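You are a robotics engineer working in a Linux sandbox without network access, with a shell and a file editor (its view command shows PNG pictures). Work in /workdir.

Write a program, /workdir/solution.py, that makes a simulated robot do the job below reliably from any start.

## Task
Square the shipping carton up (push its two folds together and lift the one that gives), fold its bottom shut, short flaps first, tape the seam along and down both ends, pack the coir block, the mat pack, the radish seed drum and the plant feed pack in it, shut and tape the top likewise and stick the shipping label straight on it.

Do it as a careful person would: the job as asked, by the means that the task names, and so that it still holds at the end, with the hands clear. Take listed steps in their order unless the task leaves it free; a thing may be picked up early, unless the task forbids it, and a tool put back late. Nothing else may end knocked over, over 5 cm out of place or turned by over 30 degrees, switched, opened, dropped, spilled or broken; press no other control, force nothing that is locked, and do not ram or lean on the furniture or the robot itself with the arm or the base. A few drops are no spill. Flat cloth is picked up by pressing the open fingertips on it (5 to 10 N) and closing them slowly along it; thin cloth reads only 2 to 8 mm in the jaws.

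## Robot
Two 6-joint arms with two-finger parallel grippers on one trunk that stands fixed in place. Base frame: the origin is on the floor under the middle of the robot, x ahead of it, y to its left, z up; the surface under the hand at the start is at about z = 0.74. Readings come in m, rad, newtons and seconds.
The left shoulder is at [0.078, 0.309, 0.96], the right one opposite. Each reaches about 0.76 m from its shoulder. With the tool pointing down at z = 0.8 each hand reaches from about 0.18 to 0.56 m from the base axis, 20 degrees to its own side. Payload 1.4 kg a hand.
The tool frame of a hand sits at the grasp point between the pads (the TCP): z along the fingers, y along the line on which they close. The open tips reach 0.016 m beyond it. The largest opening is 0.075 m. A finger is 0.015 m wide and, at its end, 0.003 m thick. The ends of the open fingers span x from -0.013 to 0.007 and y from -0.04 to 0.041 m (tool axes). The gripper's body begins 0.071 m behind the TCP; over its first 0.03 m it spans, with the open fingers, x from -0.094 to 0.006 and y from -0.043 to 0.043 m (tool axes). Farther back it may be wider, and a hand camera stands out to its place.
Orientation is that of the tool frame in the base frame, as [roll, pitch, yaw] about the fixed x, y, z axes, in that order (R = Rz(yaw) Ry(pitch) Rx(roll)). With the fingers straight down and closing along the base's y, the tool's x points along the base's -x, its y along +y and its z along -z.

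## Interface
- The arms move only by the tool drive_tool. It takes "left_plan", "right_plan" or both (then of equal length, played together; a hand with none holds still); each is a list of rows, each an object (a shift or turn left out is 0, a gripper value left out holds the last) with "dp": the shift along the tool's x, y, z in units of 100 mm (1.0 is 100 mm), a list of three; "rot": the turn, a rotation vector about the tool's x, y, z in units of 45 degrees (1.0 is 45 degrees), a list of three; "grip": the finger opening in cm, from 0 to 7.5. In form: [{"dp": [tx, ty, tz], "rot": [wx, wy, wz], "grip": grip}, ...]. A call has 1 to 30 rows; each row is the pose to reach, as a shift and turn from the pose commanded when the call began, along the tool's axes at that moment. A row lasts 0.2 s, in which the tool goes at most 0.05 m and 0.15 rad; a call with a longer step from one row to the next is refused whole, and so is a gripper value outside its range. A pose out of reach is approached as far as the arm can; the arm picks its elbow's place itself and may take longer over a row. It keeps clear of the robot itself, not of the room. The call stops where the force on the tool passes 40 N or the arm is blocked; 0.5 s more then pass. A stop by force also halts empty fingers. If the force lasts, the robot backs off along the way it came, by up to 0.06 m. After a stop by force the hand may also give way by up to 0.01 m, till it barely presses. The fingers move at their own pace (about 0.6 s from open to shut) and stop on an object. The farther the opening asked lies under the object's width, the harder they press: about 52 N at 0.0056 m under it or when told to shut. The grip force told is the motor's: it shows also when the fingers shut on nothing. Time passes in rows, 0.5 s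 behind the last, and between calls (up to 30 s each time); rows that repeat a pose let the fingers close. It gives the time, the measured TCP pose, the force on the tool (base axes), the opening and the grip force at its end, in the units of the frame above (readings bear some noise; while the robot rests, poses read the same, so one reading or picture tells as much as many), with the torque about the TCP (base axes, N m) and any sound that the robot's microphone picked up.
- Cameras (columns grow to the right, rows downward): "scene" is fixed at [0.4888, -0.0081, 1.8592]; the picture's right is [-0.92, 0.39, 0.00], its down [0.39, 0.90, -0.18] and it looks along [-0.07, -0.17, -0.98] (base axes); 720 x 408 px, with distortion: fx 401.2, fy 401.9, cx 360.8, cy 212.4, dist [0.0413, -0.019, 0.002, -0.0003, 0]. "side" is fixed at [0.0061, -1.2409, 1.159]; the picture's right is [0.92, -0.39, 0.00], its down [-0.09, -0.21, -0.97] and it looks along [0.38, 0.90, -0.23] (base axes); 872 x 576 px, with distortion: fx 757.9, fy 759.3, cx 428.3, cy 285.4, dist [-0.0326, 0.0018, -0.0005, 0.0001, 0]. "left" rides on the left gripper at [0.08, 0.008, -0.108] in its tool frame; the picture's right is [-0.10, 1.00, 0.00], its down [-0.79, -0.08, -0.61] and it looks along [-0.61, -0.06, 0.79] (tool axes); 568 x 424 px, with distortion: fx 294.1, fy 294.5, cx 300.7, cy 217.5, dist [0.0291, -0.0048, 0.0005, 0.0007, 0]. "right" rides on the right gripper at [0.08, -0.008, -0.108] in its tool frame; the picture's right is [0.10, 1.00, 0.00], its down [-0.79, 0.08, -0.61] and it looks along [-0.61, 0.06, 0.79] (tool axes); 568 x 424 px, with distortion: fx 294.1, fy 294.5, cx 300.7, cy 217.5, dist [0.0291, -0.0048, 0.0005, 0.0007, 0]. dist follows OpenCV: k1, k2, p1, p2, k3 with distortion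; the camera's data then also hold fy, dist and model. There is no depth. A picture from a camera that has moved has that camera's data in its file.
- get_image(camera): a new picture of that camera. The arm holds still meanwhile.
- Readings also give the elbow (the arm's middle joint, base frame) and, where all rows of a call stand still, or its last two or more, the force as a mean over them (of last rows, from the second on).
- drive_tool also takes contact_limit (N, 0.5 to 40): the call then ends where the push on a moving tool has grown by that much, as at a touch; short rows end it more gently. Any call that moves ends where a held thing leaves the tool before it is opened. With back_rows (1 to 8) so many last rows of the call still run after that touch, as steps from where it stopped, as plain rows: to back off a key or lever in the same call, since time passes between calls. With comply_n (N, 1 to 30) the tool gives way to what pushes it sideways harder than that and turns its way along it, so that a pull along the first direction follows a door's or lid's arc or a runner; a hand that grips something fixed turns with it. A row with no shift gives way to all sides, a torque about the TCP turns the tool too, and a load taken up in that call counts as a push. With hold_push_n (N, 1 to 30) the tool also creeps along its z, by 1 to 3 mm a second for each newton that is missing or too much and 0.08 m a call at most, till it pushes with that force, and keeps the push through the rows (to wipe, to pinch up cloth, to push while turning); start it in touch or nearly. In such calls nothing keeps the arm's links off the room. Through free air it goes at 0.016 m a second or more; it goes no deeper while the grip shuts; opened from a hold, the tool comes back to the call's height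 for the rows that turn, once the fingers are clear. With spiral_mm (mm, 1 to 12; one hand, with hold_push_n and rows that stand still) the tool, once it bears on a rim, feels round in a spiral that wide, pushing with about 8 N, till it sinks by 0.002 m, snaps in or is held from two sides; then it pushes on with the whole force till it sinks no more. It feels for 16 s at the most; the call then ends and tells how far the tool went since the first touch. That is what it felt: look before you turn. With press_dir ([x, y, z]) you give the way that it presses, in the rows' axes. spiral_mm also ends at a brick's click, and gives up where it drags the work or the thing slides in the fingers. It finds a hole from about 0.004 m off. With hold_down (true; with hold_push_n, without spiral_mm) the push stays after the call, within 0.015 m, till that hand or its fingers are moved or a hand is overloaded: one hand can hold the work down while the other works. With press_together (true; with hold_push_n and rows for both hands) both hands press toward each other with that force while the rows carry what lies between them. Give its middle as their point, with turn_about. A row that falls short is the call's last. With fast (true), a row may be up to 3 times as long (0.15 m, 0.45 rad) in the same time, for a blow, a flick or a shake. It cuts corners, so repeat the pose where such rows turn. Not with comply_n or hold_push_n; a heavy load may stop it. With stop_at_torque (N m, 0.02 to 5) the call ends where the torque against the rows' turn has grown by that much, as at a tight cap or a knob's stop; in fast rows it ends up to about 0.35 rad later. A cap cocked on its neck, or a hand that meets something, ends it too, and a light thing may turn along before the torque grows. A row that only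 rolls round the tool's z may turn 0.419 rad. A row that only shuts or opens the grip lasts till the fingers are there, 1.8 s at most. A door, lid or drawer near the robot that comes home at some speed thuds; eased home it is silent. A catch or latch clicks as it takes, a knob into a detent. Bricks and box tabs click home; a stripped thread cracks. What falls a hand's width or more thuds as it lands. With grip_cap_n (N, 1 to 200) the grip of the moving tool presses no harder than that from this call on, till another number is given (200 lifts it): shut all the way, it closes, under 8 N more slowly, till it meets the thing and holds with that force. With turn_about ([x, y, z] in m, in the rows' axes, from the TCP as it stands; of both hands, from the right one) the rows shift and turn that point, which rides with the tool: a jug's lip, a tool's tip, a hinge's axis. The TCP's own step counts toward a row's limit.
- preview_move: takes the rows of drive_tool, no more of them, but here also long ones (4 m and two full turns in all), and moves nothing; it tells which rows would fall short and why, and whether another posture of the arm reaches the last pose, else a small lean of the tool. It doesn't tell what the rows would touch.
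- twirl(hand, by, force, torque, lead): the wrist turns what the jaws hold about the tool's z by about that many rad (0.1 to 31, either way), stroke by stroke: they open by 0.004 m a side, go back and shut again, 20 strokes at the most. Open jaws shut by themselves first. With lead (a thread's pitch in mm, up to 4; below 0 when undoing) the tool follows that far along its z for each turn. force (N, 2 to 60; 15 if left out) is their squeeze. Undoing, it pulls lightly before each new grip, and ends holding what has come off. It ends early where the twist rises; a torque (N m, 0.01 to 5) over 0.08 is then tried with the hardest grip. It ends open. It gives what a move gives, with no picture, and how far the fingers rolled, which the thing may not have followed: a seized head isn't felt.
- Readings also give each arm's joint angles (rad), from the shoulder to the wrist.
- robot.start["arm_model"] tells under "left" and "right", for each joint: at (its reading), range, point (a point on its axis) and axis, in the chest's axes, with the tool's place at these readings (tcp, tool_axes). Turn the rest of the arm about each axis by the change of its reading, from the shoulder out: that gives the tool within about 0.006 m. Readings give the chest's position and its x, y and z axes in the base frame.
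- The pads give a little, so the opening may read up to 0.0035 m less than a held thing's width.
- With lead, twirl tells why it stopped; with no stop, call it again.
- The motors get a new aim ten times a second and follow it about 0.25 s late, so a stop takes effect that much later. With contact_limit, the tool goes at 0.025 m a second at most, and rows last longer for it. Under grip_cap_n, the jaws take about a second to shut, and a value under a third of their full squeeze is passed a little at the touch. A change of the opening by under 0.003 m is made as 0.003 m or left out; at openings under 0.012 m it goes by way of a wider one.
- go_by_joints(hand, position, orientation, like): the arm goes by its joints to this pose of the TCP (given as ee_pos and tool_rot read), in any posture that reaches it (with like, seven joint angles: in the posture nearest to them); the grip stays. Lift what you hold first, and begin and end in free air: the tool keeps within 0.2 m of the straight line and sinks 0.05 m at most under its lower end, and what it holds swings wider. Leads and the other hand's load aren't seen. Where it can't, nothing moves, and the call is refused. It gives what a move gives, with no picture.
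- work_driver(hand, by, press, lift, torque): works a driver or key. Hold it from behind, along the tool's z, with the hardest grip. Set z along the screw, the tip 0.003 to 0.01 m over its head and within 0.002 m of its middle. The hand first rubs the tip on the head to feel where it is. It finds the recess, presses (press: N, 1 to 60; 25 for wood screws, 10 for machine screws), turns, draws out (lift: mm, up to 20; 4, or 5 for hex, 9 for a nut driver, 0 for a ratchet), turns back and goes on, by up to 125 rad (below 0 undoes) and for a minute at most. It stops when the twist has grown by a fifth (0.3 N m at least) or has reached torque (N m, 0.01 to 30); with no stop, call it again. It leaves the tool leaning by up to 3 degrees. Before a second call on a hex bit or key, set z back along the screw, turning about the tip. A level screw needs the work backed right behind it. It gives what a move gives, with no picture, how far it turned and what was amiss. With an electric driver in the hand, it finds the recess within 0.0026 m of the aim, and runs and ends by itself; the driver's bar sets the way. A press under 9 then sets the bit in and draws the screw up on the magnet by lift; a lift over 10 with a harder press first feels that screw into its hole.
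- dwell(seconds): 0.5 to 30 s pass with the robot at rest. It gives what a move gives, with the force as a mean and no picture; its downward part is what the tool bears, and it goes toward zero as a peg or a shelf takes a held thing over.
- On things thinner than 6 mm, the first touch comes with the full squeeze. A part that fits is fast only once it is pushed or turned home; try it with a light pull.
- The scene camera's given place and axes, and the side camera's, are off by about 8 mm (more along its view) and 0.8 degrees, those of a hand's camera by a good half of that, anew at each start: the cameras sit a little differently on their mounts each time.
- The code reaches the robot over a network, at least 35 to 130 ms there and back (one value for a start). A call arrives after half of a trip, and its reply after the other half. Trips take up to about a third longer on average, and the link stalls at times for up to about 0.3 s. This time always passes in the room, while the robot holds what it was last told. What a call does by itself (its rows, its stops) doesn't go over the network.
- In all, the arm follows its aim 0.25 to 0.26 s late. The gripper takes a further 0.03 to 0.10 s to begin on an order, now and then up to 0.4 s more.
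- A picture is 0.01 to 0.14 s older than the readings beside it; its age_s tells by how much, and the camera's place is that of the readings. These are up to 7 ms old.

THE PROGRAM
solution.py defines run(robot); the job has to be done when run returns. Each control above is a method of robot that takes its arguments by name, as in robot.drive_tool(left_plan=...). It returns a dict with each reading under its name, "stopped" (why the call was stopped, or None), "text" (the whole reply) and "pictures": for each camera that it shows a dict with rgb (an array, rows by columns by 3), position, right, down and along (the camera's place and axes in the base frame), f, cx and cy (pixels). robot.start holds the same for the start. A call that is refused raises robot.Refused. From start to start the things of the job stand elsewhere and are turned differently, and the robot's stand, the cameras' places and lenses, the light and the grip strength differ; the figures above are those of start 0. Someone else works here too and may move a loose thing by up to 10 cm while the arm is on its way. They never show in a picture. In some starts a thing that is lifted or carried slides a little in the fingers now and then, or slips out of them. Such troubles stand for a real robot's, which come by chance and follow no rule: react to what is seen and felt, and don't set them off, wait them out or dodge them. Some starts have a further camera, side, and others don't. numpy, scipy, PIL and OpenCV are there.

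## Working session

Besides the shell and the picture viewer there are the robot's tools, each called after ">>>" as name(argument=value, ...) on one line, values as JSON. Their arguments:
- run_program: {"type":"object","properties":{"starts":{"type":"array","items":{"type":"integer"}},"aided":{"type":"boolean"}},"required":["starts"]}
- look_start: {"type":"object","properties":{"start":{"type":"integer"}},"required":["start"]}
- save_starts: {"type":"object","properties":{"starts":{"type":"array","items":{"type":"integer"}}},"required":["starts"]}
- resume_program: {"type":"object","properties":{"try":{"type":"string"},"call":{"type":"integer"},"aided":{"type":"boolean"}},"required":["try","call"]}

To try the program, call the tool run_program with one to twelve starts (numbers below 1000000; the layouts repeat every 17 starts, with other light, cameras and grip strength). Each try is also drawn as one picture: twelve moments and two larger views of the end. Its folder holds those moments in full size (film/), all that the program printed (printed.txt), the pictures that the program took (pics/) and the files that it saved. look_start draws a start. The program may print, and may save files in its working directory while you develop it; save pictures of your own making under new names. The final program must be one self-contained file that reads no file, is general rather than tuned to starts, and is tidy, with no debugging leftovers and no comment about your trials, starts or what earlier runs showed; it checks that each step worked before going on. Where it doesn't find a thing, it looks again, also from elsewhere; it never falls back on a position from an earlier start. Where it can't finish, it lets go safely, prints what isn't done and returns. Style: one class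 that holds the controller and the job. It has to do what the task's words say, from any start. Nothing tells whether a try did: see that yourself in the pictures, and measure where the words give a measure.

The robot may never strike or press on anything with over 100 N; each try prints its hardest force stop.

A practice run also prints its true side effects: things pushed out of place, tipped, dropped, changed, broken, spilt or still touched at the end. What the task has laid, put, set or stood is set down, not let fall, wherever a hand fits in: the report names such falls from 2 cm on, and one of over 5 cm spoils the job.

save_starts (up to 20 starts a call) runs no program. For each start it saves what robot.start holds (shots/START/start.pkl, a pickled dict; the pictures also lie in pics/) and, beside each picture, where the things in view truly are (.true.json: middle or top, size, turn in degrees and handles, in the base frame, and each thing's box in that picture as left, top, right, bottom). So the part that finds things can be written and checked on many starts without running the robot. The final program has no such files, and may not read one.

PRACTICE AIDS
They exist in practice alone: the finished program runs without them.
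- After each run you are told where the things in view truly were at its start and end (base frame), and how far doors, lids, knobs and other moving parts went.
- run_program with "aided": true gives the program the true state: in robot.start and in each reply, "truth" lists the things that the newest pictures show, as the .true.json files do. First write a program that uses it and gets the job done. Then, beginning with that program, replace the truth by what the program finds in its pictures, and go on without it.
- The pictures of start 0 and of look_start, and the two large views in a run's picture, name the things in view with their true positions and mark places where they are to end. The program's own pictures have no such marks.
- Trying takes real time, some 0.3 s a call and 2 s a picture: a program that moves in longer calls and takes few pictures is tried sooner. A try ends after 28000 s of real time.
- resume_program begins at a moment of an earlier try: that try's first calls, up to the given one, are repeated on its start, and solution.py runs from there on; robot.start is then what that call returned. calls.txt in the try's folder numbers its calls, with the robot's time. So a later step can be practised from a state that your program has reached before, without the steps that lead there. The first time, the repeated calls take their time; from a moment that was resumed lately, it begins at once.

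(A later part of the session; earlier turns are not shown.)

>>> run_program(starts=[40,18,66,35,34,36,37,38,41,47,48,50], aided=true)

```text
start 40: the program ran to its end; ended at 674 s after 333 calls; force stops 1, the hardest at 40 N; side effects: none; picture: runs/097_start40/film.png
truly, at the start (base frame, m): shipping carton middle [0.49, -0.035, 0.738], turned -81.0 degrees; coir block middle [0.769, 0.169, 0.753], turned 71.0 degrees; shipping carton inside top [0.446, -0.042, 0.815], turned -81.0 degrees; mat pack middle [0.384, 0.179, 0.751], turned -22.0 degrees; radish seed drum middle [0.516, -0.323, 0.759], turned 66.0 degrees; plant feed pack middle [0.718, -0.171, 0.758], turned -65.0 degrees; shipping label middle [0.483, 0.238, 0.812], turned -81.0 degrees; label feeder middle [0.509, 0.243, 0.774], turned -81.0 degrees; shipping carton left bottom flap middle [0.402, -0.019, 0.745], turned to 0.0 degrees (shut 90.0, open 0.0); shipping carton left wall middle [0.486, -0.006, 0.745], turned to 2.0 degrees (shut 90.0, open 0.0); shipping carton front bottom flap middle [0.402, -0.049, 0.738], turned to 0.0 degrees (shut 90.0, open 0.0); shipping carton left top flap middle [0.569, 0.007, 0.745], turned to 0.0 degrees (shut 90.0, open 0.0); shipping carton front top flap middle [0.578, -0.022, 0.738], turned to 0.0 degrees (shut 90.0, open 0.0); shipping carton right bottom flap middle [0.434, -0.226, 0.741], turned to -0.0 degrees (shut 90.0, open 0.0); shipping carton back bottom flap middle [0.425, -0.197, 0.747], turned to 0.0 degrees (shut 90.0, open 0.0); shipping carton back wall middle [0.513, -0.184, 0.747], turned to 178.0 degrees (shut 90.0, open 0.0)
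truly, at the end (base frame, m): shipping carton middle [0.49, -0.035, 0.738], turned -81.0 degrees; coir block middle [0.769, 0.169, 0.753], turned 71.0 degrees; shipping carton inside top [0.446, -0.042, 0.815], turned -81.0 degrees; mat pack middle [0.384, 0.179, 0.751], turned -22.0 degrees; radish seed drum middle [0.442, -0.474, 0.759], turned 16.0 degrees; plant feed pack middle [0.691, -0.324, 0.758], turned -91.0 degrees; shipping label middle [0.483, 0.238, 0.812], turned -81.0 degrees
truly, parts that move: shipping carton left bottom flap turns from 90 (shut) to 0 (open) degrees: 0 at the start, 0 to 0 on the way, 0 at the end; shipping carton left wall turns from 90 (shut) to 0 (open) degrees: 2 at the start, 2 to 2 on the way, 2 at the end; shipping carton front bottom flap turns from 90 (shut) to 0 (open) degrees: 0 at the start, 0 to 0 on the way, 0 at the end; shipping carton left top flap turns from 90 (shut) to 0 (open) degrees: 0 at the start, 0 to 0 on the way, 0 at the end; shipping carton front top flap turns from 90 (shut) to 0 (open) degrees: 0 at the start, 0 to 0 on the way, 0 at the end; shipping carton right bottom flap turns from 90 (shut) to 0 (open) degrees: -0 at the start, -0 to -0 on the way, -0 at the end; shipping carton back bottom flap turns from 90 (shut) to 0 (open) degrees: 0 at the start, 0 to 0 on the way, 0 at the end; shipping carton back wall turns from 90 (shut) to 0 (open) degrees: 178 at the start, 178 to 178 on the way, 178 at the end
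While moving the plant feed pack aside: a move was cut short: stopped in row 6 (right hand): the held thing left the tool; the commanded pose is now the measured one.
While moving the plant feed pack aside: a move was cut short: stopped in row 3 (right hand): the force on the tool passed its limit at 40 N (the readings are from after the stop); the commanded pose is now the measured one.
While moving the plant feed pack aside: a move was cut short: stopped in row 1 (right hand): the held thing left the tool; the commanded pose is now the measured one.
Stopped, because moving the plant feed pack aside does not work. Not done: the bottom, packing the coir block, packing the mat pack, packing the radish seed drum, packing the plant feed pack, the top, the label.

start 18: the program ran to its end; ended at 1785 s after 972 calls; force stops 0; side effects: none; picture: runs/097_start18/film.png
truly, at the start (base frame, m): shipping carton middle [0.48, 0.073, 0.742], turned -76.0 degrees; coir block middle [0.695, 0.125, 0.756], turned 68.0 degrees; shipping carton inside top [0.437, 0.062, 0.819], turned -76.0 degrees; mat pack middle [0.532, 0.293, 0.754], turned -153.0 degrees; radish seed drum middle [0.747, -0.077, 0.762], turned -159.0 degrees; plant feed pack middle [0.726, -0.174, 0.761], turned -60.0 degrees; shipping label middle [0.405, 0.374, 0.816], turned -76.0 degrees; shipping carton left bottom flap middle [0.39, 0.081, 0.749], turned to 0.0 degrees (shut 90.0, open 0.0); shipping carton left wall middle [0.473, 0.102, 0.749], turned to 2.0 degrees (shut 90.0, open 0.0); shipping carton front bottom flap middle [0.394, 0.051, 0.742], turned to 0.0 degrees (shut 90.0, open 0.0); label feeder middle [0.43, 0.38, 0.778], turned -76.0 degrees; shipping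 carton left top flap middle [0.555, 0.123, 0.749], turned to 0.0 degrees (shut 90.0, open 0.0); shipping carton front top flap middle [0.566, 0.094, 0.742], turned to 0.0 degrees (shut 90.0, open 0.0); shipping carton back bottom flap middle [0.43, -0.094, 0.751], turned to 0.0 degrees (shut 90.0, open 0.0); shipping carton back wall middle [0.516, -0.073, 0.751], turned to 178.0 degrees (shut 90.0, open 0.0); shipping carton right bottom flap middle [0.441, -0.122, 0.745], turned to -0.0 degrees (shut 90.0, open 0.0)
truly, at the end (base frame, m): shipping carton middle [0.393, -0.103, 0.793], turned 157.0 degrees; shipping label middle [0.419, -0.011, 0.846], turned -114.0 degrees; label feeder middle [0.43, 0.38, 0.778], turned -76.0 degrees
truly, parts that move: shipping carton left bottom flap turns from 90 (shut) to 0 (open) degrees: 0 at the start, 0 to 146.7 on the way, 89.8 at the end; shipping carton left wall turns from 90 (shut) to 0 (open) degrees: 2 at the start, 2 to 135 on the way, 88.6 at the end; shipping carton front bottom flap turns from 90 (shut) to 0 (open) degrees: 0 at the start, -1.9 to 90.4 on the way, 90 at the end; shipping carton left top flap turns from 90 (shut) to 0 (open) degrees: 0 at the start, -0.2 to 140.9 on the way, 90 at the end; shipping carton front top flap turns from 90 (shut) to 0 (open) degrees: 0 at the start, -4.5 to 90.4 on the way, 90.3 at the end; shipping carton back bottom flap turns from 90 (shut) to 0 (open) degrees: 0 at the start, -9.9 to 90.3 on the way, 90 at the end; shipping carton back wall turns from 90 (shut) to 0 (open) degrees: 178 at the start, 45 to 178 on the way, 91.4 at the end; shipping carton right bottom flap turns from 90 (shut) to 0 (open) degrees: -0 at the start, -0 to 145 on the way, 89.8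 at the end
While moving the coir block aside: the coir block is not in the fingers.
While moving the radish seed drum aside: the right hand cannot reach that far.
While packing the plant feed pack: the plant feed pack has moved.
While putting the tape gun back: a move was cut short: stopped in row 6 (right hand): the held thing left the tool; the commanded pose is now the measured one.
The carton is packed, taped and labelled.

start 66: the program ran to its end; ended at 955 s after 477 calls; force stops 0; side effects: none; picture: runs/097_start66/film.png
truly, at the start (base frame, m): shipping carton middle [0.463, 0.052, 0.733], turned -71.0 degrees; coir block middle [0.679, 0.22, 0.748], turned 120.0 degrees; shipping carton inside top [0.421, 0.038, 0.81], turned -71.0 degrees; mat pack middle [0.56, 0.253, 0.746], turned 26.0 degrees; radish seed drum middle [0.702, 0.031, 0.754], turned -50.0 degrees; plant feed pack middle [0.73, -0.052, 0.753], turned 47.0 degrees; shipping label middle [0.32, 0.48, 0.807], turned -105.0 degrees; shipping carton front bottom flap middle [0.379, 0.023, 0.733], turned to 0.0 degrees (shut 90.0, open 0.0); shipping carton back bottom flap middle [0.428, -0.118, 0.742], turned to 0.0 degrees (shut 90.0, open 0.0); shipping carton left bottom flap middle [0.373, 0.053, 0.74], turned to 0.0 degrees (shut 90.0, open 0.0); label feeder middle [0.346, 0.473, 0.769], turned -105.0 degrees; shipping carton right bottom flap middle [0.441, -0.146, 0.736], turned to -0.0 degrees (shut 90.0, open 0.0); shipping carton left wall middle [0.453, 0.081, 0.74], turned to 2.0 degrees (shut 90.0, open 0.0); shipping carton back wall middle [0.512, -0.089, 0.742], turned to 178.0 degrees (shut 90.0, open 0.0); shipping carton left top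 flap middle [0.533, 0.109, 0.74], turned to 0.0 degrees (shut 90.0, open 0.0); shipping carton right wall middle [0.522, -0.118, 0.736], turned to 2.0 degrees (shut 90.0, open 0.0)
truly, at the end (base frame, m): shipping carton middle [0.484, -0.101, 0.733], turned -85.0 degrees; coir block middle [0.409, 0.297, 0.748], turned -179.0 degrees; mat pack middle [0.56, 0.253, 0.746], turned 26.0 degrees; radish seed drum middle [0.488, 0.395, 0.754], turned -6.0 degrees; plant feed pack middle [0.464, -0.468, 0.753], turned -12.0 degrees; shipping label middle [0.32, 0.48, 0.807], turned -105.0 degrees; label feeder middle [0.346, 0.473, 0.769], turned -105.0 degrees
truly, parts that move: shipping carton front bottom flap turns from 90 (shut) to 0 (open) degrees: 0 at the start, 0 to 0.4 on the way, 0.4 at the end; shipping carton back bottom flap turns from 90 (shut) to 0 (open) degrees: 0 at the start, -0.1 to 0 on the way, -0.1 at the end; shipping carton left bottom flap turns from 90 (shut) to 0 (open) degrees: 0 at the start, 0 to 0.1 on the way, 0.1 at the end; shipping carton right bottom flap turns from 90 (shut) to 0 (open) degrees: -0 at the start, -0 to 0.3 on the way, 0.3 at the end; shipping carton left wall turns from 90 (shut) to 0 (open) degrees: 2 at the start, 2 to 135 on the way, 92.5 at the end; shipping carton back wall turns from 90 (shut) to 0 (open) degrees: 178 at the start, 45 to 178 on the way, 87.5 at the end; shipping carton left top flap turns from 90 (shut) to 0 (open) degrees: 0 at the start, -2.1 to 1 on the way, 1 at the end; shipping carton right wall turns from 90 (shut) to 0 (open) degrees: 2 at the start, 2 to 135 on the way, 92.5 at the end
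While moving the radish seed drum aside: the radish seed drum has moved.
While moving the plant feed pack aside: the right hand cannot reach that far.
While squaring the carton: the fingers have missed the fold.
While laying the tape gun ready: the gun is not where it was.
While laying the tape gun ready: no pose of the right hand reaches there.
While laying the tape gun ready: no pose of the right hand reaches there.
While laying the tape gun ready: no pose of the right hand reaches there.
While laying the tape gun ready: no pose of the right hand reaches there.
While laying the tape gun ready: no pose of the right hand reaches there.
While laying the tape gun ready: no pose of the right hand reaches there.
Stopped, because laying the tape gun ready does not work. Not done: the bottom, packing the coir block, packing the mat pack, packing the radish seed drum, packing the plant feed pack, the top, the label.

start 35: the program ran to its end; ended at 2608 s after 1398 calls; force stops 0; side effects: none; picture: runs/097_start35/film.png
truly, at the start (base frame, m): coir block middle [0.58, -0.402, 0.748], turned 23.0 degrees; shipping carton inside top [0.353, -0.265, 0.811], turned -121.0 degrees; mat pack middle [0.584, -0.169, 0.746], turned 162.0 degrees; radish seed drum middle [0.474, -0.582, 0.754], turned 156.0 degrees; plant feed pack middle [0.391, -0.636, 0.753], turned -105.0 degrees; shipping label middle [0.55, -0.022, 0.807], turned -121.0 degrees; shipping carton right bottom flap middle [0.226, -0.398, 0.737], turned to -0.0 degrees (shut 90.0, open 0.0); green tape gun middle [0.204, -0.714, 0.761], turned -27.0 degrees; shipping carton right wall middle [0.298, -0.442, 0.737], turned to 2.0 degrees (shut 90.0, open 0.0); shipping carton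 back bottom flap middle [0.238, -0.371, 0.743], turned to 0.0 degrees (shut 90.0, open 0.0); shipping carton back wall middle [0.314, -0.416, 0.743], turned to 178.0 degrees (shut 90.0, open 0.0); shipping carton right top flap middle [0.371, -0.486, 0.737], turned to -0.0 degrees (shut 90.0, open 0.0); shipping carton back top flap middle [0.39, -0.462, 0.743], turned to 0.0 degrees (shut 90.0, open 0.0); shipping carton front bottom flap middle [0.315, -0.242, 0.734], turned to 0.0 degrees (shut 90.0, open 0.0)
truly, at the end (base frame, m): shipping carton middle [0.446, -0.122, 0.785], turned -39.0 degrees; shipping label middle [0.406, -0.163, 0.837], turned -130.0 degrees; green tape gun middle [0.206, -0.72, 0.761], turned -26.0 degrees
truly, parts that move: shipping carton right bottom flap turns from 90 (shut) to 0 (open) degrees: -0 at the start, -0 to 147.3 on the way, 89.7 at the end; shipping carton right wall turns from 90 (shut) to 0 (open) degrees: 2 at the start, 2 to 135 on the way, 89.2 at the end; shipping carton back bottom flap turns from 90 (shut) to 0 (open) degrees: 0 at the start, -7.2 to 90.3 on the way, 90 at the end; shipping carton back wall turns from 90 (shut) to 0 (open) degrees: 178 at the start, 45 to 178 on the way, 90.8 at the end; shipping carton right top flap turns from 90 (shut) to 0 (open) degrees: -0 at the start, -2.5 to 141 on the way, 90 at the end; shipping carton back top flap turns from 90 (shut) to 0 (open) degrees: 0 at the start, -6.8 to 90.4 on the way, 90.2 at the end; shipping carton front bottom flap turns from 90 (shut) to 0 (open) degrees: 0 at the start, -2.7 to 90.4 on the way, 90 at the end; shipping carton left bottom flap turns from 90 (shut) to 0 (open) degrees: 0 at the start, 0 to 141.7 on the way,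 89.7 at the end
While moving the mat pack aside: a move was cut short: stopped in row 5 (right hand): the held thing left the tool; the commanded pose is now the measured one.
While moving the mat pack aside: the mat pack has moved.
While taping the bottom: no pose of the left hand reaches there.
While taping the bottom: no pose of the left hand reaches there.
While taping the bottom: no pose of the left hand reaches there.
While taping the bottom: no pose of the left hand reaches there.
While taping the bottom: no pose of the left hand reaches there.
While taping the bottom: no pose of the left hand reaches there.
While taping the bottom: no pose of the left hand reaches there.
While packing the mat pack: the mat pack has moved.
While packing the radish seed drum: the radish seed drum is not where it was.
The carton is packed, taped and labelled.

start 34: the program ran to its end; ended at 1484 s after 818 calls; force stops 1, the hardest at 40 N; side effects: none; picture: runs/097_start34/film.png
truly, at the start (base frame, m): shipping carton middle [0.417, -0.068, 0.743], turned -89.0 degrees; coir block middle [0.435, 0.126, 0.757], turned -72.0 degrees; shipping carton inside top [0.373, -0.069, 0.82], turned -89.0 degrees; mat pack middle [0.63, 0.001, 0.755], turned -98.0 degrees; radish seed drum middle [0.63, -0.273, 0.763], turned -25.0 degrees; plant feed pack middle [0.45, -0.371, 0.762], turned -70.0 degrees; shipping label middle [0.535, 0.134, 0.816], turned -81.0 degrees; shipping carton left bottom flap middle [0.332, -0.04, 0.749], turned to 0.0 degrees (shut 90.0, open 0.0); shipping carton left wall middle [0.416, -0.038, 0.749], turned to 2.0 degrees (shut 90.0, open 0.0); shipping carton front bottom flap middle [0.328, -0.07, 0.743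], turned to 0.0 degrees (shut 90.0, open 0.0); label feeder middle [0.561, 0.138, 0.779], turned -81.0 degrees; shipping carton left top flap middle [0.501, -0.036, 0.749], turned to 0.0 degrees (shut 90.0, open 0.0); shipping carton front top flap middle [0.506, -0.066, 0.743], turned to 0.0 degrees (shut 90.0, open 0.0); shipping carton right bottom flap middle [0.337, -0.25, 0.746], turned to -0.0 degrees (shut 90.0, open 0.0); green tape gun middle [0.514, -0.481, 0.77], turned 0.0 degrees; shipping carton back bottom flap middle [0.332, -0.22, 0.752], turned to 0.0 degrees (shut 90.0, open 0.0)
truly, at the end (base frame, m): shipping carton middle [0.379, -0.158, 0.794], turned 150.0 degrees; shipping label middle [0.422, -0.078, 0.846], turned -121.0 degrees
truly, parts that move: shipping carton left bottom flap turns from 90 (shut) to 0 (open) degrees: 0 at the start, 0 to 144.7 on the way, 89.7 at the end; shipping carton left wall turns from 90 (shut) to 0 (open) degrees: 2 at the start, 2 to 135 on the way, 90.1 at the end; shipping carton front bottom flap turns from 90 (shut) to 0 (open) degrees: 0 at the start, -2.1 to 90.4 on the way, 90 at the end; shipping carton left top flap turns from 90 (shut) to 0 (open) degrees: 0 at the start, -7.8 to 140.9 on the way, 90.7 at the end; shipping carton front top flap turns from 90 (shut) to 0 (open) degrees: 0 at the start, -4.9 to 90.5 on the way, 90.3 at the end; shipping carton right bottom flap turns from 90 (shut) to 0 (open) degrees: -0 at the start, -0 to 144.9 on the way, 89.7 at the end; shipping carton back bottom flap turns from 90 (shut) to 0 (open) degrees: 0 at the start, -6.3 to 90.3 on the way, 90 at the end; shipping carton right wall turns from 90 (shut) to 0 (open) degrees: 2 at the start,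 2 to 135 on the way, 90.1 at the end
While squaring the carton: a move was cut short: stopped in row 4 (left hand): the force on the tool passed its limit at 40 N (the readings are from after the stop); the commanded pose is now the measured one.
The carton is packed, taped and labelled.

start 36: the program ran to its end; ended at 1648 s after 823 calls; force stops 0; side effects: none; picture: runs/097_start36/film.png
truly, at the start (base frame, m): shipping carton middle [0.337, -0.026, 0.734], turned -2.0 degrees; coir block middle [0.609, 0.208, 0.748], turned 57.0 degrees; shipping carton inside top [0.336, -0.07, 0.81], turned -2.0 degrees; mat pack middle [0.283, 0.182, 0.746], turned -163.0 degrees; radish seed drum middle [0.487, -0.256, 0.754], turned 141.0 degrees; plant feed pack middle [0.28, -0.238, 0.753], turned -122.0 degrees; shipping label middle [0.407, 0.359, 0.807], turned -80.0 degrees; shipping carton front bottom flap middle [0.334, -0.114, 0.734], turned to 0.0 degrees (shut 90.0, open 0.0); shipping carton left bottom flap middle [0.304, -0.109, 0.74], turned to 0.0 degrees (shut 90.0, open 0.0); shipping carton back bottom flap middle [0.484, -0.12, 0.743], turned to 0.0 degrees (shut 90.0, open 0.0); shipping carton left top flap middle [0.31, 0.06, 0.74], turned to 0.0 degrees (shut 90.0, open 0.0); shipping carton front top flap middle [0.34, 0.063, 0.734], turned to 0.0 degrees (shut 90.0, open 0.0); shipping carton left wall middle [0.307, -0.025, 0.74], turned to 2.0 degrees (shut 90.0, open 0.0); shipping carton back wall middle [0.487, -0.031, 0.743], turned to 178.0 degrees (shut 90.0, open 0.0); shipping carton back top flap middle [0.49, 0.058, 0.743], turned to 0.0 degrees (shut 90.0, open 0.0); shipping carton right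 top flap middle [0.52, 0.053, 0.736], turned to -0.0 degrees (shut 90.0, open 0.0)
truly, at the end (base frame, m): shipping carton middle [0.463, 0.038, 0.784], turned -24.0 degrees; shipping label middle [0.432, -0.011, 0.837], turned -114.0 degrees; green tape gun middle [0.434, -0.469, 0.761], turned -3.0 degrees; label feeder middle [0.432, 0.364, 0.769], turned -80.0 degrees
truly, parts that move: shipping carton front bottom flap turns from 90 (shut) to 0 (open) degrees: 0 at the start, -1.1 to 90.5 on the way, 90 at the end; shipping carton left bottom flap turns from 90 (shut) to 0 (open) degrees: 0 at the start, 0 to 143.6 on the way, 89.8 at the end; shipping carton back bottom flap turns from 90 (shut) to 0 (open) degrees: 0 at the start, -5.3 to 90.6 on the way, 90 at the end; shipping carton left top flap turns from 90 (shut) to 0 (open) degrees: 0 at the start, 0 to 145.8 on the way, 91.1 at the end; shipping carton front top flap turns from 90 (shut) to 0 (open) degrees: 0 at the start, -1.4 to 90.5 on the way, 90.4 at the end; shipping carton left wall turns from 90 (shut) to 0 (open) degrees: 2 at the start, 2 to 135 on the way, 89.8 at the end; shipping carton back wall turns from 90 (shut) to 0 (open) degrees: 178 at the start, 45 to 178 on the way, 90.2 at the end; shipping carton back top flap turns from 90 (shut) to 0 (open) degrees: 0 at the start, -6.1 to 90.5 on the way, 90.4 at the end
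While moving the mat pack aside: a move was cut short: stopped in row 6 (left hand): the held thing left the tool; the commanded pose is now the measured one.
The carton is packed, taped and labelled.

start 37: the program ran to its end; ended at 1446 s after 776 calls; force stops 0; side effects: none; picture: runs/097_start37/film.png
truly, at the start (base frame, m): shipping carton middle [0.337, -0.103, 0.733], turned -90.0 degrees; coir block middle [0.51, 0.085, 0.747], turned -102.0 degrees; shipping carton inside top [0.292, -0.103, 0.809], turned -90.0 degrees; mat pack middle [0.366, 0.161, 0.745], turned -179.0 degrees; radish seed drum middle [0.584, -0.252, 0.753], turned -169.0 degrees; plant feed pack middle [0.593, -0.146, 0.752], turned 173.0 degrees; shipping label middle [0.383, 0.327, 0.806], turned -101.0 degrees; label feeder middle [0.409, 0.322, 0.768], turned -101.0 degrees; shipping carton left wall middle [0.337, -0.073, 0.739], turned to 2.0 degrees (shut 90.0, open 0.0); shipping carton left top flap middle [0.422, -0.072, 0.739], turned to 0.0 degrees (shut 90.0, open 0.0); green tape gun middle [0.523, -0.447, 0.76], turned 20.0 degrees; shipping carton left bottom flap middle [0.252, -0.073, 0.739], turned to 0.0 degrees (shut 90.0, open 0.0); shipping carton right wall middle [0.338, -0.283, 0.735], turned to 2.0 degrees (shut 90.0, open 0.0); shipping carton front top flap middle [0.426, -0.102, 0.733], turned to 0.0 degrees (shut 90.0, open 0.0); shipping carton right bottom flap middle [0.253, -0.283, 0.735], turned to -0.0 degrees (shut 90.0, open 0.0); shipping carton front bottom flap middle [0.248, -0.103, 0.733], turned to 0.0 degrees (shut 90.0, open 0.0)
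truly, at the end (base frame, m): shipping carton middle [0.391, -0.102, 0.783], turned 156.0 degrees; shipping label middle [0.421, -0.008, 0.836], turned -114.0 degrees
truly, parts that move: shipping carton left wall turns from 90 (shut) to 0 (open) degrees: 2 at the start, 2 to 135 on the way, 89.8 at the end; shipping carton left top flap turns from 90 (shut) to 0 (open) degrees: 0 at the start, -1 to 140.9 on the way, 90 at the end; shipping carton left bottom flap turns from 90 (shut) to 0 (open) degrees: 0 at the start, 0 to 142.3 on the way, 89.7 at the end; shipping carton right wall turns from 90 (shut) to 0 (open) degrees: 2 at the start, 2 to 135 on the way, 89.8 at the end; shipping carton front top flap turns from 90 (shut) to 0 (open) degrees: 0 at the start, -5.7 to 90.4 on the way, 90.3 at the end; shipping carton right bottom flap turns from 90 (shut) to 0 (open) degrees: -0 at the start, -0 to 145.7 on the way, 89.7 at the end; shipping carton front bottom flap turns from 90 (shut) to 0 (open) degrees: 0 at the start, -2.1 to 90.4 on the way, 90 at the end; shipping carton right top flap turns from 90 (shut) to 0 (open) degrees: -0 at the start, -0.1 to 142.5 on the way, 90 at the end
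The carton is packed, taped and labelled.

start 38: the program ran to its end; ended at 1507 s after 829 calls; force stops 0; side effects: none; picture: runs/097_start38/film.png
truly, at the start (base frame, m): coir block middle [0.65, 0.048, 0.749], turned 142.0 degrees; shipping carton inside top [0.404, -0.117, 0.812], turned -108.0 degrees; mat pack middle [0.449, 0.062, 0.747], turned 83.0 degrees; radish seed drum middle [0.666, -0.221, 0.755], turned -145.0 degrees; plant feed pack middle [0.347, -0.413, 0.754], turned 28.0 degrees; shipping label middle [0.567, 0.214, 0.809], turned -85.0 degrees; shipping carton back wall middle [0.402, -0.274, 0.744], turned to 178.0 degrees (shut 90.0, open 0.0); shipping carton right wall middle [0.392, -0.302, 0.738], turned to 2.0 degrees (shut 90.0, open 0.0); shipping carton back bottom flap middle [0.317, -0.247, 0.744], turned to 0.0 degrees (shut 90.0, open 0.0); shipping carton right bottom flap middle [0.312, -0.277, 0.738], turned to -0.0 degrees (shut 90.0, open 0.0); shipping carton back top flap middle [0.486, -0.3, 0.744], turned to 0.0 degrees (shut 90.0, open 0.0); shipping carton right top flap middle [0.473, -0.328, 0.738], turned to -0.0 degrees (shut 90.0, open 0.0); shipping carton front bottom flap middle [0.362, -0.104, 0.735], turned to 0.0 degrees (shut 90.0, open 0.0); shipping carton left wall middle [0.456, -0.102, 0.742], turned to 2.0 degrees (shut 90.0, open 0.0); shipping carton left bottom flap middle [0.375, -0.076, 0.742], turned to 0.0 degrees (shut 90.0, open 0.0); shipping carton front top flap middle [0.531, -0.157, 0.735], turned to 0.0 degrees (shut 90.0, open 0.0)
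truly, at the end (base frame, m): shipping carton middle [0.391, -0.103, 0.786], turned 156.0 degrees; shipping label middle [0.427, -0.009, 0.838], turned -115.0 degrees; green tape gun middle [0.434, -0.625, 0.762], turned 6.0 degrees
truly, parts that move: shipping carton back wall turns from 90 (shut) to 0 (open) degrees: 178 at the start, 45 to 178 on the way, 89.3 at the end; shipping carton right wall turns from 90 (shut) to 0 (open) degrees: 2 at the start, 2 to 135 on the way, 90.7 at the end; shipping carton back bottom flap turns from 90 (shut) to 0 (open) degrees: 0 at the start, -6.3 to 90.4 on the way, 90 at the end; shipping carton right bottom flap turns from 90 (shut) to 0 (open) degrees: -0 at the start, -0 to 143 on the way, 89.8 at the end; shipping carton back top flap turns from 90 (shut) to 0 (open) degrees: 0 at the start, -1.4 to 90.4 on the way, 90.3 at the end; shipping carton right top flap turns from 90 (shut) to 0 (open) degrees: -0 at the start, -2.8 to 144.2 on the way, 90.3 at the end; shipping carton front bottom flap turns from 90 (shut) to 0 (open) degrees: 0 at the start, -2.1 to 90.5 on the way, 90 at the end; shipping carton left wall turns from 90 (shut) to 0 (open) degrees: 2 at the start, 2 to 135 on the way, 90.7 at the end
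The carton is packed, taped and labelled.

start 41: the program ran to its end; ended at 1387 s after 737 calls; force stops 0; side effects: none; picture: runs/097_start41/film.png
truly, at the start (base frame, m): shipping carton middle [0.336, 0.032, 0.748], turned -75.0 degrees; coir block middle [0.611, 0.341, 0.762], turned 72.0 degrees; shipping carton inside top [0.293, 0.021, 0.824], turned -75.0 degrees; mat pack middle [0.508, 0.211, 0.76], turned -90.0 degrees; radish seed drum middle [0.264, -0.3, 0.768], turned 65.0 degrees; plant feed pack middle [0.509, -0.249, 0.767], turned 119.0 degrees; shipping label middle [0.329, 0.335, 0.821], turned -88.0 degrees; shipping carton back bottom flap middle [0.289, -0.136, 0.757], turned to 0.0 degrees (shut 90.0, open 0.0); shipping carton back wall middle [0.375, -0.113, 0.757], turned to 178.0 degrees (shut 90.0, open 0.0); shipping carton right bottom flap middle [0.301, -0.164, 0.75], turned to -0.0 degrees (shut 90.0, open 0.0); shipping carton right wall middle [0.383, -0.142, 0.75], turned to 2.0 degrees (shut 90.0, open 0.0); label feeder middle [0.355, 0.336, 0.783], turned -88.0 degrees; shipping carton front bottom flap middle [0.251, 0.009, 0.748], turned to 0.0 degrees (shut 90.0, open 0.0); shipping carton back top flap middle [0.461, -0.09, 0.757], turned to 0.0 degrees (shut 90.0, open 0.0); shipping carton right top flap middle [0.465, -0.12, 0.75], turned to -0.0 degrees (shut 90.0, open 0.0); shipping carton left bottom flap middle [0.246, 0.039, 0.754], turned to 0.0 degrees (shut 90.0, open 0.0)
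truly, at the end (base frame, m): shipping carton middle [0.389, -0.104, 0.798], turned 158.0 degrees; shipping label middle [0.418, -0.011, 0.851], turned -112.0 degrees; label feeder middle [0.355, 0.336, 0.783], turned -89.0 degrees
truly, parts that move: shipping carton back bottom flap turns from 90 (shut) to 0 (open) degrees: 0 at the start, -7.9 to 90.4 on the way, 90 at the end; shipping carton back wall turns from 90 (shut) to 0 (open) degrees: 178 at the start, 45 to 178 on the way, 91.3 at the end; shipping carton right bottom flap turns from 90 (shut) to 0 (open) degrees: -0 at the start, -0 to 146.1 on the way, 89.7 at the end; shipping carton right wall turns from 90 (shut) to 0 (open) degrees: 2 at the start, 2 to 135 on the way, 88.7 at the end; shipping carton front bottom flap turns from 90 (shut) to 0 (open) degrees: 0 at the start, -2.1 to 90.3 on the way, 90 at the end; shipping carton back top flap turns from 90 (shut) to 0 (open) degrees: 0 at the start, -1.4 to 90.4 on the way, 90.3 at the end; shipping carton right top flap turns from 90 (shut) to 0 (open) degrees: -0 at the start, -7.3 to 145.4 on the way, 90 at the end; shipping carton left bottom flap turns from 90 (shut) to 0 (open) degrees: 0 at the start, 0 to 144.7 on the way, 89.7 at the end
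The carton is packed, taped and labelled.

start 47: the program ran to its end; ended at 1391 s after 751 calls; force stops 0; side effects: none; picture: runs/097_start47/film.png
truly, at the start (base frame, m): shipping carton middle [0.357, 0.069, 0.752], turned -65.0 degrees; coir block middle [0.573, 0.121, 0.766], turned 124.0 degrees; shipping carton inside top [0.317, 0.05, 0.828], turned -65.0 degrees; mat pack middle [0.624, 0.254, 0.764], turned -16.0 degrees; radish seed drum middle [0.411, -0.24, 0.772], turned 164.0 degrees; plant feed pack middle [0.562, -0.191, 0.771], turned -114.0 degrees; shipping label middle [0.405, 0.307, 0.825], turned -102.0 degrees; label feeder middle [0.431, 0.301, 0.787], turned -102.0 degrees; green tape gun middle [0.371, -0.388, 0.779], turned -9.0 degrees; shipping carton left wall middle [0.344, 0.096, 0.758], turned to 2.0 degrees (shut 90.0, open 0.0); shipping carton left top flap middle [0.421, 0.133, 0.758], turned to 0.0 degrees (shut 90.0, open 0.0); shipping carton front top flap middle [0.438, 0.107, 0.752], turned to 0.0 degrees (shut 90.0, open 0.0); shipping carton left bottom flap middle [0.268, 0.06, 0.758], turned to 0.0 degrees (shut 90.0, open 0.0); shipping carton front bottom flap middle [0.277, 0.031, 0.752], turned to 0.0 degrees (shut 90.0, open 0.0); shipping carton back wall middle [0.421, -0.066, 0.761], turned to 178.0 degrees (shut 90.0, open 0.0); shipping carton back top flap middle [0.502, -0.028, 0.761], turned to 0.0 degrees (shut 90.0, open 0.0)
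truly, at the end (base frame, m): shipping carton middle [0.386, -0.105, 0.802], turned 156.0 degrees; shipping label middle [0.423, -0.011, 0.855], turned -113.0 degrees; green tape gun middle [0.374, -0.39, 0.779], turned -8.0 degrees
truly, parts that move: shipping carton left wall turns from 90 (shut) to 0 (open) degrees: 2 at the start, 2 to 135 on the way, 90.9 at the end; shipping carton left top flap turns from 90 (shut) to 0 (open) degrees: 0 at the start, -1.1 to 140.9 on the way, 90 at the end; shipping carton front top flap turns from 90 (shut) to 0 (open) degrees: 0 at the start, -7.2 to 90.4 on the way, 90.3 at the end; shipping carton left bottom flap turns from 90 (shut) to 0 (open) degrees: 0 at the start, 0 to 143.1 on the way, 89.7 at the end; shipping carton front bottom flap turns from 90 (shut) to 0 (open) degrees: 0 at the start, -2.1 to 90.3 on the way, 90 at the end; shipping carton back wall turns from 90 (shut) to 0 (open) degrees: 178 at the start, 45 to 178 on the way, 89.1 at the end; shipping carton back top flap turns from 90 (shut) to 0 (open) degrees: 0 at the start, -1.4 to 90.4 on the way, 90.3 at the end; shipping carton right bottom flap turns from 90 (shut) to 0 (open) degrees: -0 at the start, -0 to 144.7 on the way, 89.8 at the end
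The carton is packed, taped and labelled.

start 48: the program ran to its end; ended at 1367 s after 755 calls; force stops 0; side effects: none; picture: runs/097_start48/film.png
truly, at the start (base frame, m): shipping carton middle [0.437, -0.041, 0.751], turned -87.0 degrees; coir block middle [0.507, 0.211, 0.765], turned -125.0 degrees; shipping carton inside top [0.392, -0.043, 0.827], turned -87.0 degrees; mat pack middle [0.327, 0.182, 0.763], turned 13.0 degrees; radish seed drum middle [0.554, -0.322, 0.771], turned -87.0 degrees; plant feed pack middle [0.271, -0.253, 0.77], turned -43.0 degrees; shipping label middle [0.404, 0.372, 0.824], turned -101.0 degrees; shipping carton front bottom flap middle [0.348, -0.045, 0.751], turned to 0.0 degrees (shut 90.0, open 0.0); shipping carton back bottom flap middle [0.355, -0.195, 0.76], turned to 0.0 degrees (shut 90.0, open 0.0); shipping carton left bottom flap middle [0.35, -0.015, 0.757], turned to 0.0 degrees (shut 90.0, open 0.0); label feeder middle [0.43, 0.367, 0.786], turned -101.0 degrees; shipping carton right bottom flap middle [0.36, -0.224, 0.753], turned to -0.0 degrees (shut 90.0, open 0.0); shipping carton back wall middle [0.443, -0.191, 0.76], turned to 178.0 degrees (shut 90.0, open 0.0); shipping carton left wall middle [0.435, -0.011, 0.757], turned to 2.0 degrees (shut 90.0, open 0.0); shipping carton right wall middle [0.445, -0.221, 0.753], turned to 2.0 degrees (shut 90.0, open 0.0); shipping carton left top flap middle [0.52, -0.007, 0.757], turned to 0.0 degrees (shut 90.0, open 0.0)
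truly, at the end (base frame, m): shipping carton middle [0.392, -0.103, 0.801], turned 156.0 degrees; shipping label middle [0.426, -0.014, 0.854], turned -114.0 degrees; green tape gun middle [0.365, -0.474, 0.778], turned 12.0 degrees; label feeder middle [0.43, 0.367, 0.786], turned -101.0 degrees
truly, parts that move: shipping carton front bottom flap turns from 90 (shut) to 0 (open) degrees: 0 at the start, -2 to 90.4 on the way, 90 at the end; shipping carton back bottom flap turns from 90 (shut) to 0 (open) degrees: 0 at the start, -10.2 to 90.4 on the way, 90.1 at the end; shipping carton left bottom flap turns from 90 (shut) to 0 (open) degrees: 0 at the start, 0 to 146.9 on the way, 89.7 at the end; shipping carton right bottom flap turns from 90 (shut) to 0 (open) degrees: -0 at the start, -0 to 142.7 on the way, 89.7 at the end; shipping carton back wall turns from 90 (shut) to 0 (open) degrees: 178 at the start, 45 to 178 on the way, 90.6 at the end; shipping carton left wall turns from 90 (shut) to 0 (open) degrees: 2 at the start, 2 to 135 on the way, 89.4 at the end; shipping carton right wall turns from 90 (shut) to 0 (open) degrees: 2 at the start, 2 to 135 on the way, 89.4 at the end; shipping carton left top flap turns from 90 (shut) to 0 (open) degrees: 0 at the start, 0 to 140.8 on the way, 90.1 at the end
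The carton is packed, taped and labelled.

start 50: the program ran to its end; ended at 1574 s after 860 calls; force stops 0; side effects: none; picture: runs/097_start50/film.png
truly, at the start (base frame, m): shipping carton middle [0.373, 0.052, 0.737], turned -93.0 degrees; coir block middle [0.603, 0.196, 0.751], turned -59.0 degrees; shipping carton inside top [0.329, 0.055, 0.814], turned -93.0 degrees; mat pack middle [0.315, 0.254, 0.749], turned -161.0 degrees; radish seed drum middle [0.562, 0.098, 0.757], turned 90.0 degrees; plant feed pack middle [0.514, -0.251, 0.756], turned 127.0 degrees; shipping label middle [0.488, 0.332, 0.81], turned -91.0 degrees; shipping carton back bottom flap middle [0.277, -0.093, 0.746], turned to 0.0 degrees (shut 90.0, open 0.0); shipping carton right bottom flap middle [0.279, -0.123, 0.74], turned to -0.0 degrees (shut 90.0, open 0.0); shipping carton back wall middle [0.365, -0.097, 0.746], turned to 178.0 degrees (shut 90.0, open 0.0); shipping carton right wall middle [0.364, -0.128, 0.74], turned to 2.0 degrees (shut 90.0, open 0.0); shipping carton front bottom flap middle [0.285, 0.057, 0.737], turned to 0.0 degrees (shut 90.0, open 0.0); shipping carton left wall middle [0.375, 0.082, 0.743], turned to 2.0 degrees (shut 90.0, open 0.0); shipping carton left bottom flap middle [0.29, 0.087, 0.743], turned to 0.0 degrees (shut 90.0, open 0.0); shipping carton left top flap middle [0.46, 0.078, 0.743], turned to 0.0 degrees (shut 90.0, open 0.0); shipping carton back top flap middle [0.454, -0.102, 0.746], turned to 0.0 degrees (shut 90.0, open 0.0)
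truly, at the end (base frame, m): shipping carton middle [0.384, -0.101, 0.788], turned 157.0 degrees; shipping label middle [0.41, -0.007, 0.84], turned -113.0 degrees
truly, parts that move: shipping carton back bottom flap turns from 90 (shut) to 0 (open) degrees: 0 at the start, -29.8 to 90.5 on the way, 90 at the end; shipping carton right bottom flap turns from 90 (shut) to 0 (open) degrees: -0 at the start, -0 to 143.7 on the way, 89.8 at the end; shipping carton back wall turns from 90 (shut) to 0 (open) degrees: 178 at the start, 45 to 178 on the way, 90.3 at the end; shipping carton right wall turns from 90 (shut) to 0 (open) degrees: 2 at the start, 2 to 135 on the way, 89.7 at the end; shipping carton front bottom flap turns from 90 (shut) to 0 (open) degrees: 0 at the start, -2.1 to 90.5 on the way, 90 at the end; shipping carton left wall turns from 90 (shut) to 0 (open) degrees: 2 at the start, 2 to 135 on the way, 89.7 at the end; shipping carton left bottom flap turns from 90 (shut) to 0 (open) degrees: 0 at the start, 0 to 145.6 on the way, 89.7 at the end; shipping carton left top flap turns from 90 (shut) to 0 (open) degrees: 0 at the start, -0.2 to 140.8 on the way, 90 at the end
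While moving the coir block aside: the coir block is not in the fingers.
While packing the plant feed pack: a move was cut short: stopped in row 6 (right hand): the held thing left the tool; the commanded pose is now the measured one.
While taping the top: the gun has moved.
The carton is packed, taped and labelled.
```

```bash
cd /workdir; grep -l BUG runs/097*/log.txt; CUT=200 ./S 097_start40 | grep -v "^   squaring" | head -90
```

```text
   calibrated 0.848
   =79
   work [0.44, -0.03] -24.0 1.148 0.101 0.012 0.009 {'c': (0.025, 88, '440,-30,863'), 'r': 'lr tumble:1467', 'a': 'lr fold_pair:1501', 'g': 'lr tumble:1467'}
>> moving the radish seed drum aside
   confirm radi 0.97/1.0 err 3,0,-1 0
   carton 0.78/398 at 503,-111,743 y-82 w2 0,0,0,0 0,0,0,0 err 1,-2,0 max 2
   =100
>> moving the plant feed pack aside
   confirm plan 1.00/1.0 err -2,5,-2 -0
TROUBLE stopped in row 6 (right hand): the held thing left the tool; the commanded pose is now the measured one relocate:1905 pick:1817 move:690 
   carton 0.83/424 at 502,-107,741 y-82 w1 0,0,0,0 0,0,0,0 err 0,3,-2 max 3
   =132
>> moving the plant feed pack aside
   confirm plan 1.00/1.0 err 2,4,-2 -1
   carton 0.83/413 at 502,-112,743 y-82 w2 0,0,0,0 0,0,0,0 err 0,-2,0 max 2
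   =155
>> moving the plant feed pack aside
   confirm plan 1.00/1.0 err -2,4,-1 -1
   carton 0.87/435 at 503,-111,743 y-82 w1 0,0,0,0 0,0,0,0 err 2,-1,0 max 3
   =178
>> moving the plant feed pack aside
   confirm plan 1.00/1.0 err -3,4,-1 -1
   carton 0.91/436 at 503,-111,743 y-82 w1 0,0,0,0 0,0,0,0 err 2,-1,0 max 3
   =201
>> moving the plant feed pack aside
   confirm plan 1.00/1.0 err -2,4,-1 -0
TROUBLE stopped in row 3 (right hand): the force on the tool passed its limit at 40 N ; the commanded pose is now the measured one relocate:1906 put_down:1837 move:690 
   carton 0.81/412 at 502,-112,743 y-82 w1 0,0,0,0 0,0,0,0 err 0,-2,0 max 2
   =231
>> moving the plant feed pack aside
   confirm plan 1.00/1.0 err -2,5,-1 -1
   carton 0.90/406 at 503,-111,743 y-82 w2 0,0,0,0 0,0,0,0 err 1,-1,0 max 3
   =254
>> moving the plant feed pack aside
   confirm plan 1.00/1.0 err -3,4,-1 -0
   carton 0.97/409 at 504,-110,741 y-82 w2 0,0,0,0 0,0,0,0 err 2,0,-1 max 4
   =277
>> moving the plant feed pack aside
   confirm plan 1.00/1.0 err -3,4,-1 -0
TROUBLE stopped in row 1 (right hand): the held thing left the tool; the commanded pose is now the measured one relocate:1906 put_down:1832 travel:939 move:690 
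   carton 0.84/401 at 502,-112,742 y-82 w2 0,0,0,0 0,0,0,0 err 1,-2,0 max 2
   =310
>> moving the plant feed pack aside
   confirm plan 1.00/1.0 err -2,4,-1 -1
   carton 0.83/412 at 502,-111,743 y-82 w2 0,0,0,0 0,0,0,0 err 0,-2,0 max 2
   =331
EXC moving the plant feed pack aside does not work work_on:2218
real 1216 cpu 205 clock 673.6
```

```bash
cd /workdir && CUT=200 ./S 097_start66 | grep -v "^   squaring" | head -100
```

```text
   calibrated 0.842
   =80
   work [0.44, -0.03] -24.0 1.117 0.095 0.023 0.009 {'c': (0.023, 88, '440,-30,858'), 'r': 'lr tumble:1467', 'a': 'lr fold_pair:1501'}
>> moving the coir block aside
   confirm coir 1.00/1.0 err -8,-2,-3 1
   carton 0.84/430 at 486,-15,738 y-71 w2 0,0,0,0 0,0,0,0 err -1,3,0 max 4
   =103
>> moving the radish seed drum aside
   confirm radi 0.49/1.0 NO err 18,-46,-7 0
TROUBLE the radish seed drum has moved relocate:1905 pick:1812 confirm:1280
   carton 0.90/417 at 486,-15,738 y-71 w2 0,0,0,0 0,0,0,0 err -1,4,0 max 4
   =123
>> moving the plant feed pack aside
   confirm plan 1.00/1.0 err 9,0,5 -0
TROUBLE the right hand cannot reach that far relocate:1905 pick:1813 move:683 <genexpr>:683 state:676
   carton 0.89/419 at 487,-15,738 y-71 w3 0,0,0,0 0,0,0,0 err -1,4,0 max 4
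   =143
>> moving the plant feed pack aside
   confirm plan 1.00/1.0 err 7,1,5 2
   carton 0.87/417 at 487,-14,738 y-71 w3 0,0,0,0 0,0,0,0 err -1,4,0 max 4
   =164
>> moving the radish seed drum aside
   confirm radi 0.98/1.0 err 6,6,-1 0
   carton 0.80/418 at 487,-15,739 y-71 w3 0,0,0,0 0,0,0,0 err -1,4,1 max 4
   =187
>> laying the tape gun ready
   confirm None
   carton 0.82/426 at 487,-15,739 y-71 w2 0,0,0,0 0,0,0,0 err -1,4,1 max 4
   =208
>> sliding the carton
   confirm 0.88/213 at 489,-18,736 y-71 w2 0,0,0,0 0,0,0,0 err 2,1,-2 max 2
   carton 0.78/377 at 474,-191,738 y-89 w2 0,0,0,0 0,0,0,0 err 0,-1,0 max 1
   =226
>> laying the tape gun ready
   confirm None
   carton 0.75/372 at 474,-188,740 y-90 w1 0,0,0,0 0,0,0,0 err 0,2,1 max 5
   =247
>> squaring the carton
   confirm 0.83/224 at 475,-189,739 y-90 w1 0,0,0,0 0,0,0,0 err 1,1,0 max 5
TROUBLE the fingers have missed the fold square_up:1371
   guesses [0.72, 0.72, 0.72, 0.72, 0.11, 0.05, 0.19] 0.725
   carton 0.72/374 at 475,-190,739 y-90 w1 0,0,0,0 0,0,0,0 err 0,0,0 max 5
   =282
>> squaring the carton
   confirm 0.80/220 at 476,-192,736 y-90 w1 0,0,0,0 0,0,0,0 err 1,-2,-3 max 7
   guesses [0.31, 0.89, 0.3, 0.89, 0.88, 0.8, 0.07] 0.887
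   carton 0.89/310 at 475,-190,738 y-88 w1 0,0,0,0 0,0,0,0 err -2,0,0 max 2
   =316
>> squaring the carton
   confirm 0.85/223 at 478,-188,736 y-88 w1 0,0,0,0 0,0,0,0 err 1,1,-2 max 3
   guesses [0.71, 0.37, 0.42, 0.26, 0.27, 0.33, 0.31] 0.715
   carton 0.71/414 at 484,-97,810 y-85 w92 0,1,0,0 3,1,-2,1 err 1,1,0 max 1
   =356
>> laying the tape gun ready
   confirm None
TROUBLE the gun is not where it was shift_gun:1642 take_gun:1592 confirm:1278
   guesses [0.63, 0.63, 0.64, 0.64, 0.42, 0.31, 0.24] 0.637
   carton 0.63/422 at 485,-97,809 y-86 w93 0,1,0,0 2,1,-5,1 err 1,0,-1 max 3
   =379
>> laying the tape gun ready
TROUBLE no pose of the right hand reaches there shift_gun:1640 cheapest:302 cheapest:296 plain_grasp:1610 rate:871
   guesses [0.69, 0.69, 0.34, 0.34, 0.28, 0.22, 0.21] 0.687
   carton 0.69/390 at 485,-98,810 y-84 w93 -2,2,1,0 3,3,-1,3 err 1,0,0 max 1
   =395
>> laying the tape gun ready
TROUBLE no pose of the right hand reaches there shift_gun:1640 cheapest:302 cheapest:296 plain_grasp:1610 rate:871
   guesses [0.65, 0.65, 0.65, 0.65, 0.33, 0.13, 0.23] 0.652
   carton 0.65/440 at 483,-97,811 y-85 w92 -2,3,0,0 3,3,-1,1 err 0,1,1 max 1
   =411
>> laying the tape gun ready
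TROUBLE no pose of the right hand reaches there shift_gun:1640 cheapest:302 cheapest:296 plain_grasp:1610 rate:871
   carton 0.76/362 at 483,-97,812 y-85 w93 -1,4,1,0 3,1,-2,3 err -1,1,2 max 2
   =427
>> laying the tape gun ready
TROUBLE no pose of the right hand reaches there shift_gun:1640 cheapest:302 cheapest:296 plain_grasp:1610 rate:871
   guesses [0.72, 0.72, 0.72, 0.72, 0.23, 0.27, 0.27] 0.72
   carton 0.72/415 at 484,-98,811 y-84 w92 -1,6,1,0 3,3,-1,1 err 0,0,1 max 1
   =443
>> laying the tape gun ready
TROUBLE no pose of the right hand reaches there shift_gun:1640 cheapest:302 cheapest:296 plain_grasp:1610 rate:871
   guesses [0.69, 0.69, 0.69, 0.69, 0.29, 0.32, 0.27] 0.691
   carton 0.69/424 at 484,-98,810 y-85 w92 -1,5,1,-3 3,3,-1,0 err 0,0,0 max 1
   =459
>> laying the tape gun ready
TROUBLE no pose of the right hand reaches there shift_gun:1640 cheapest:302 cheapest:296 plain_grasp:1610 rate:871
   guesses [0.72, 0.72, 0.72, 0.72, 0.34, 0.18, 0.29] 0.718
   carton 0.72/411 at 483,-97,811 y-85 w92 -1,5,1,0 3,3,-1,0 err -1,0,1 max 1
   =475
EXC laying the tape gun ready does not work work_on:2218
real 1494 cpu 227 clock 954.9
```

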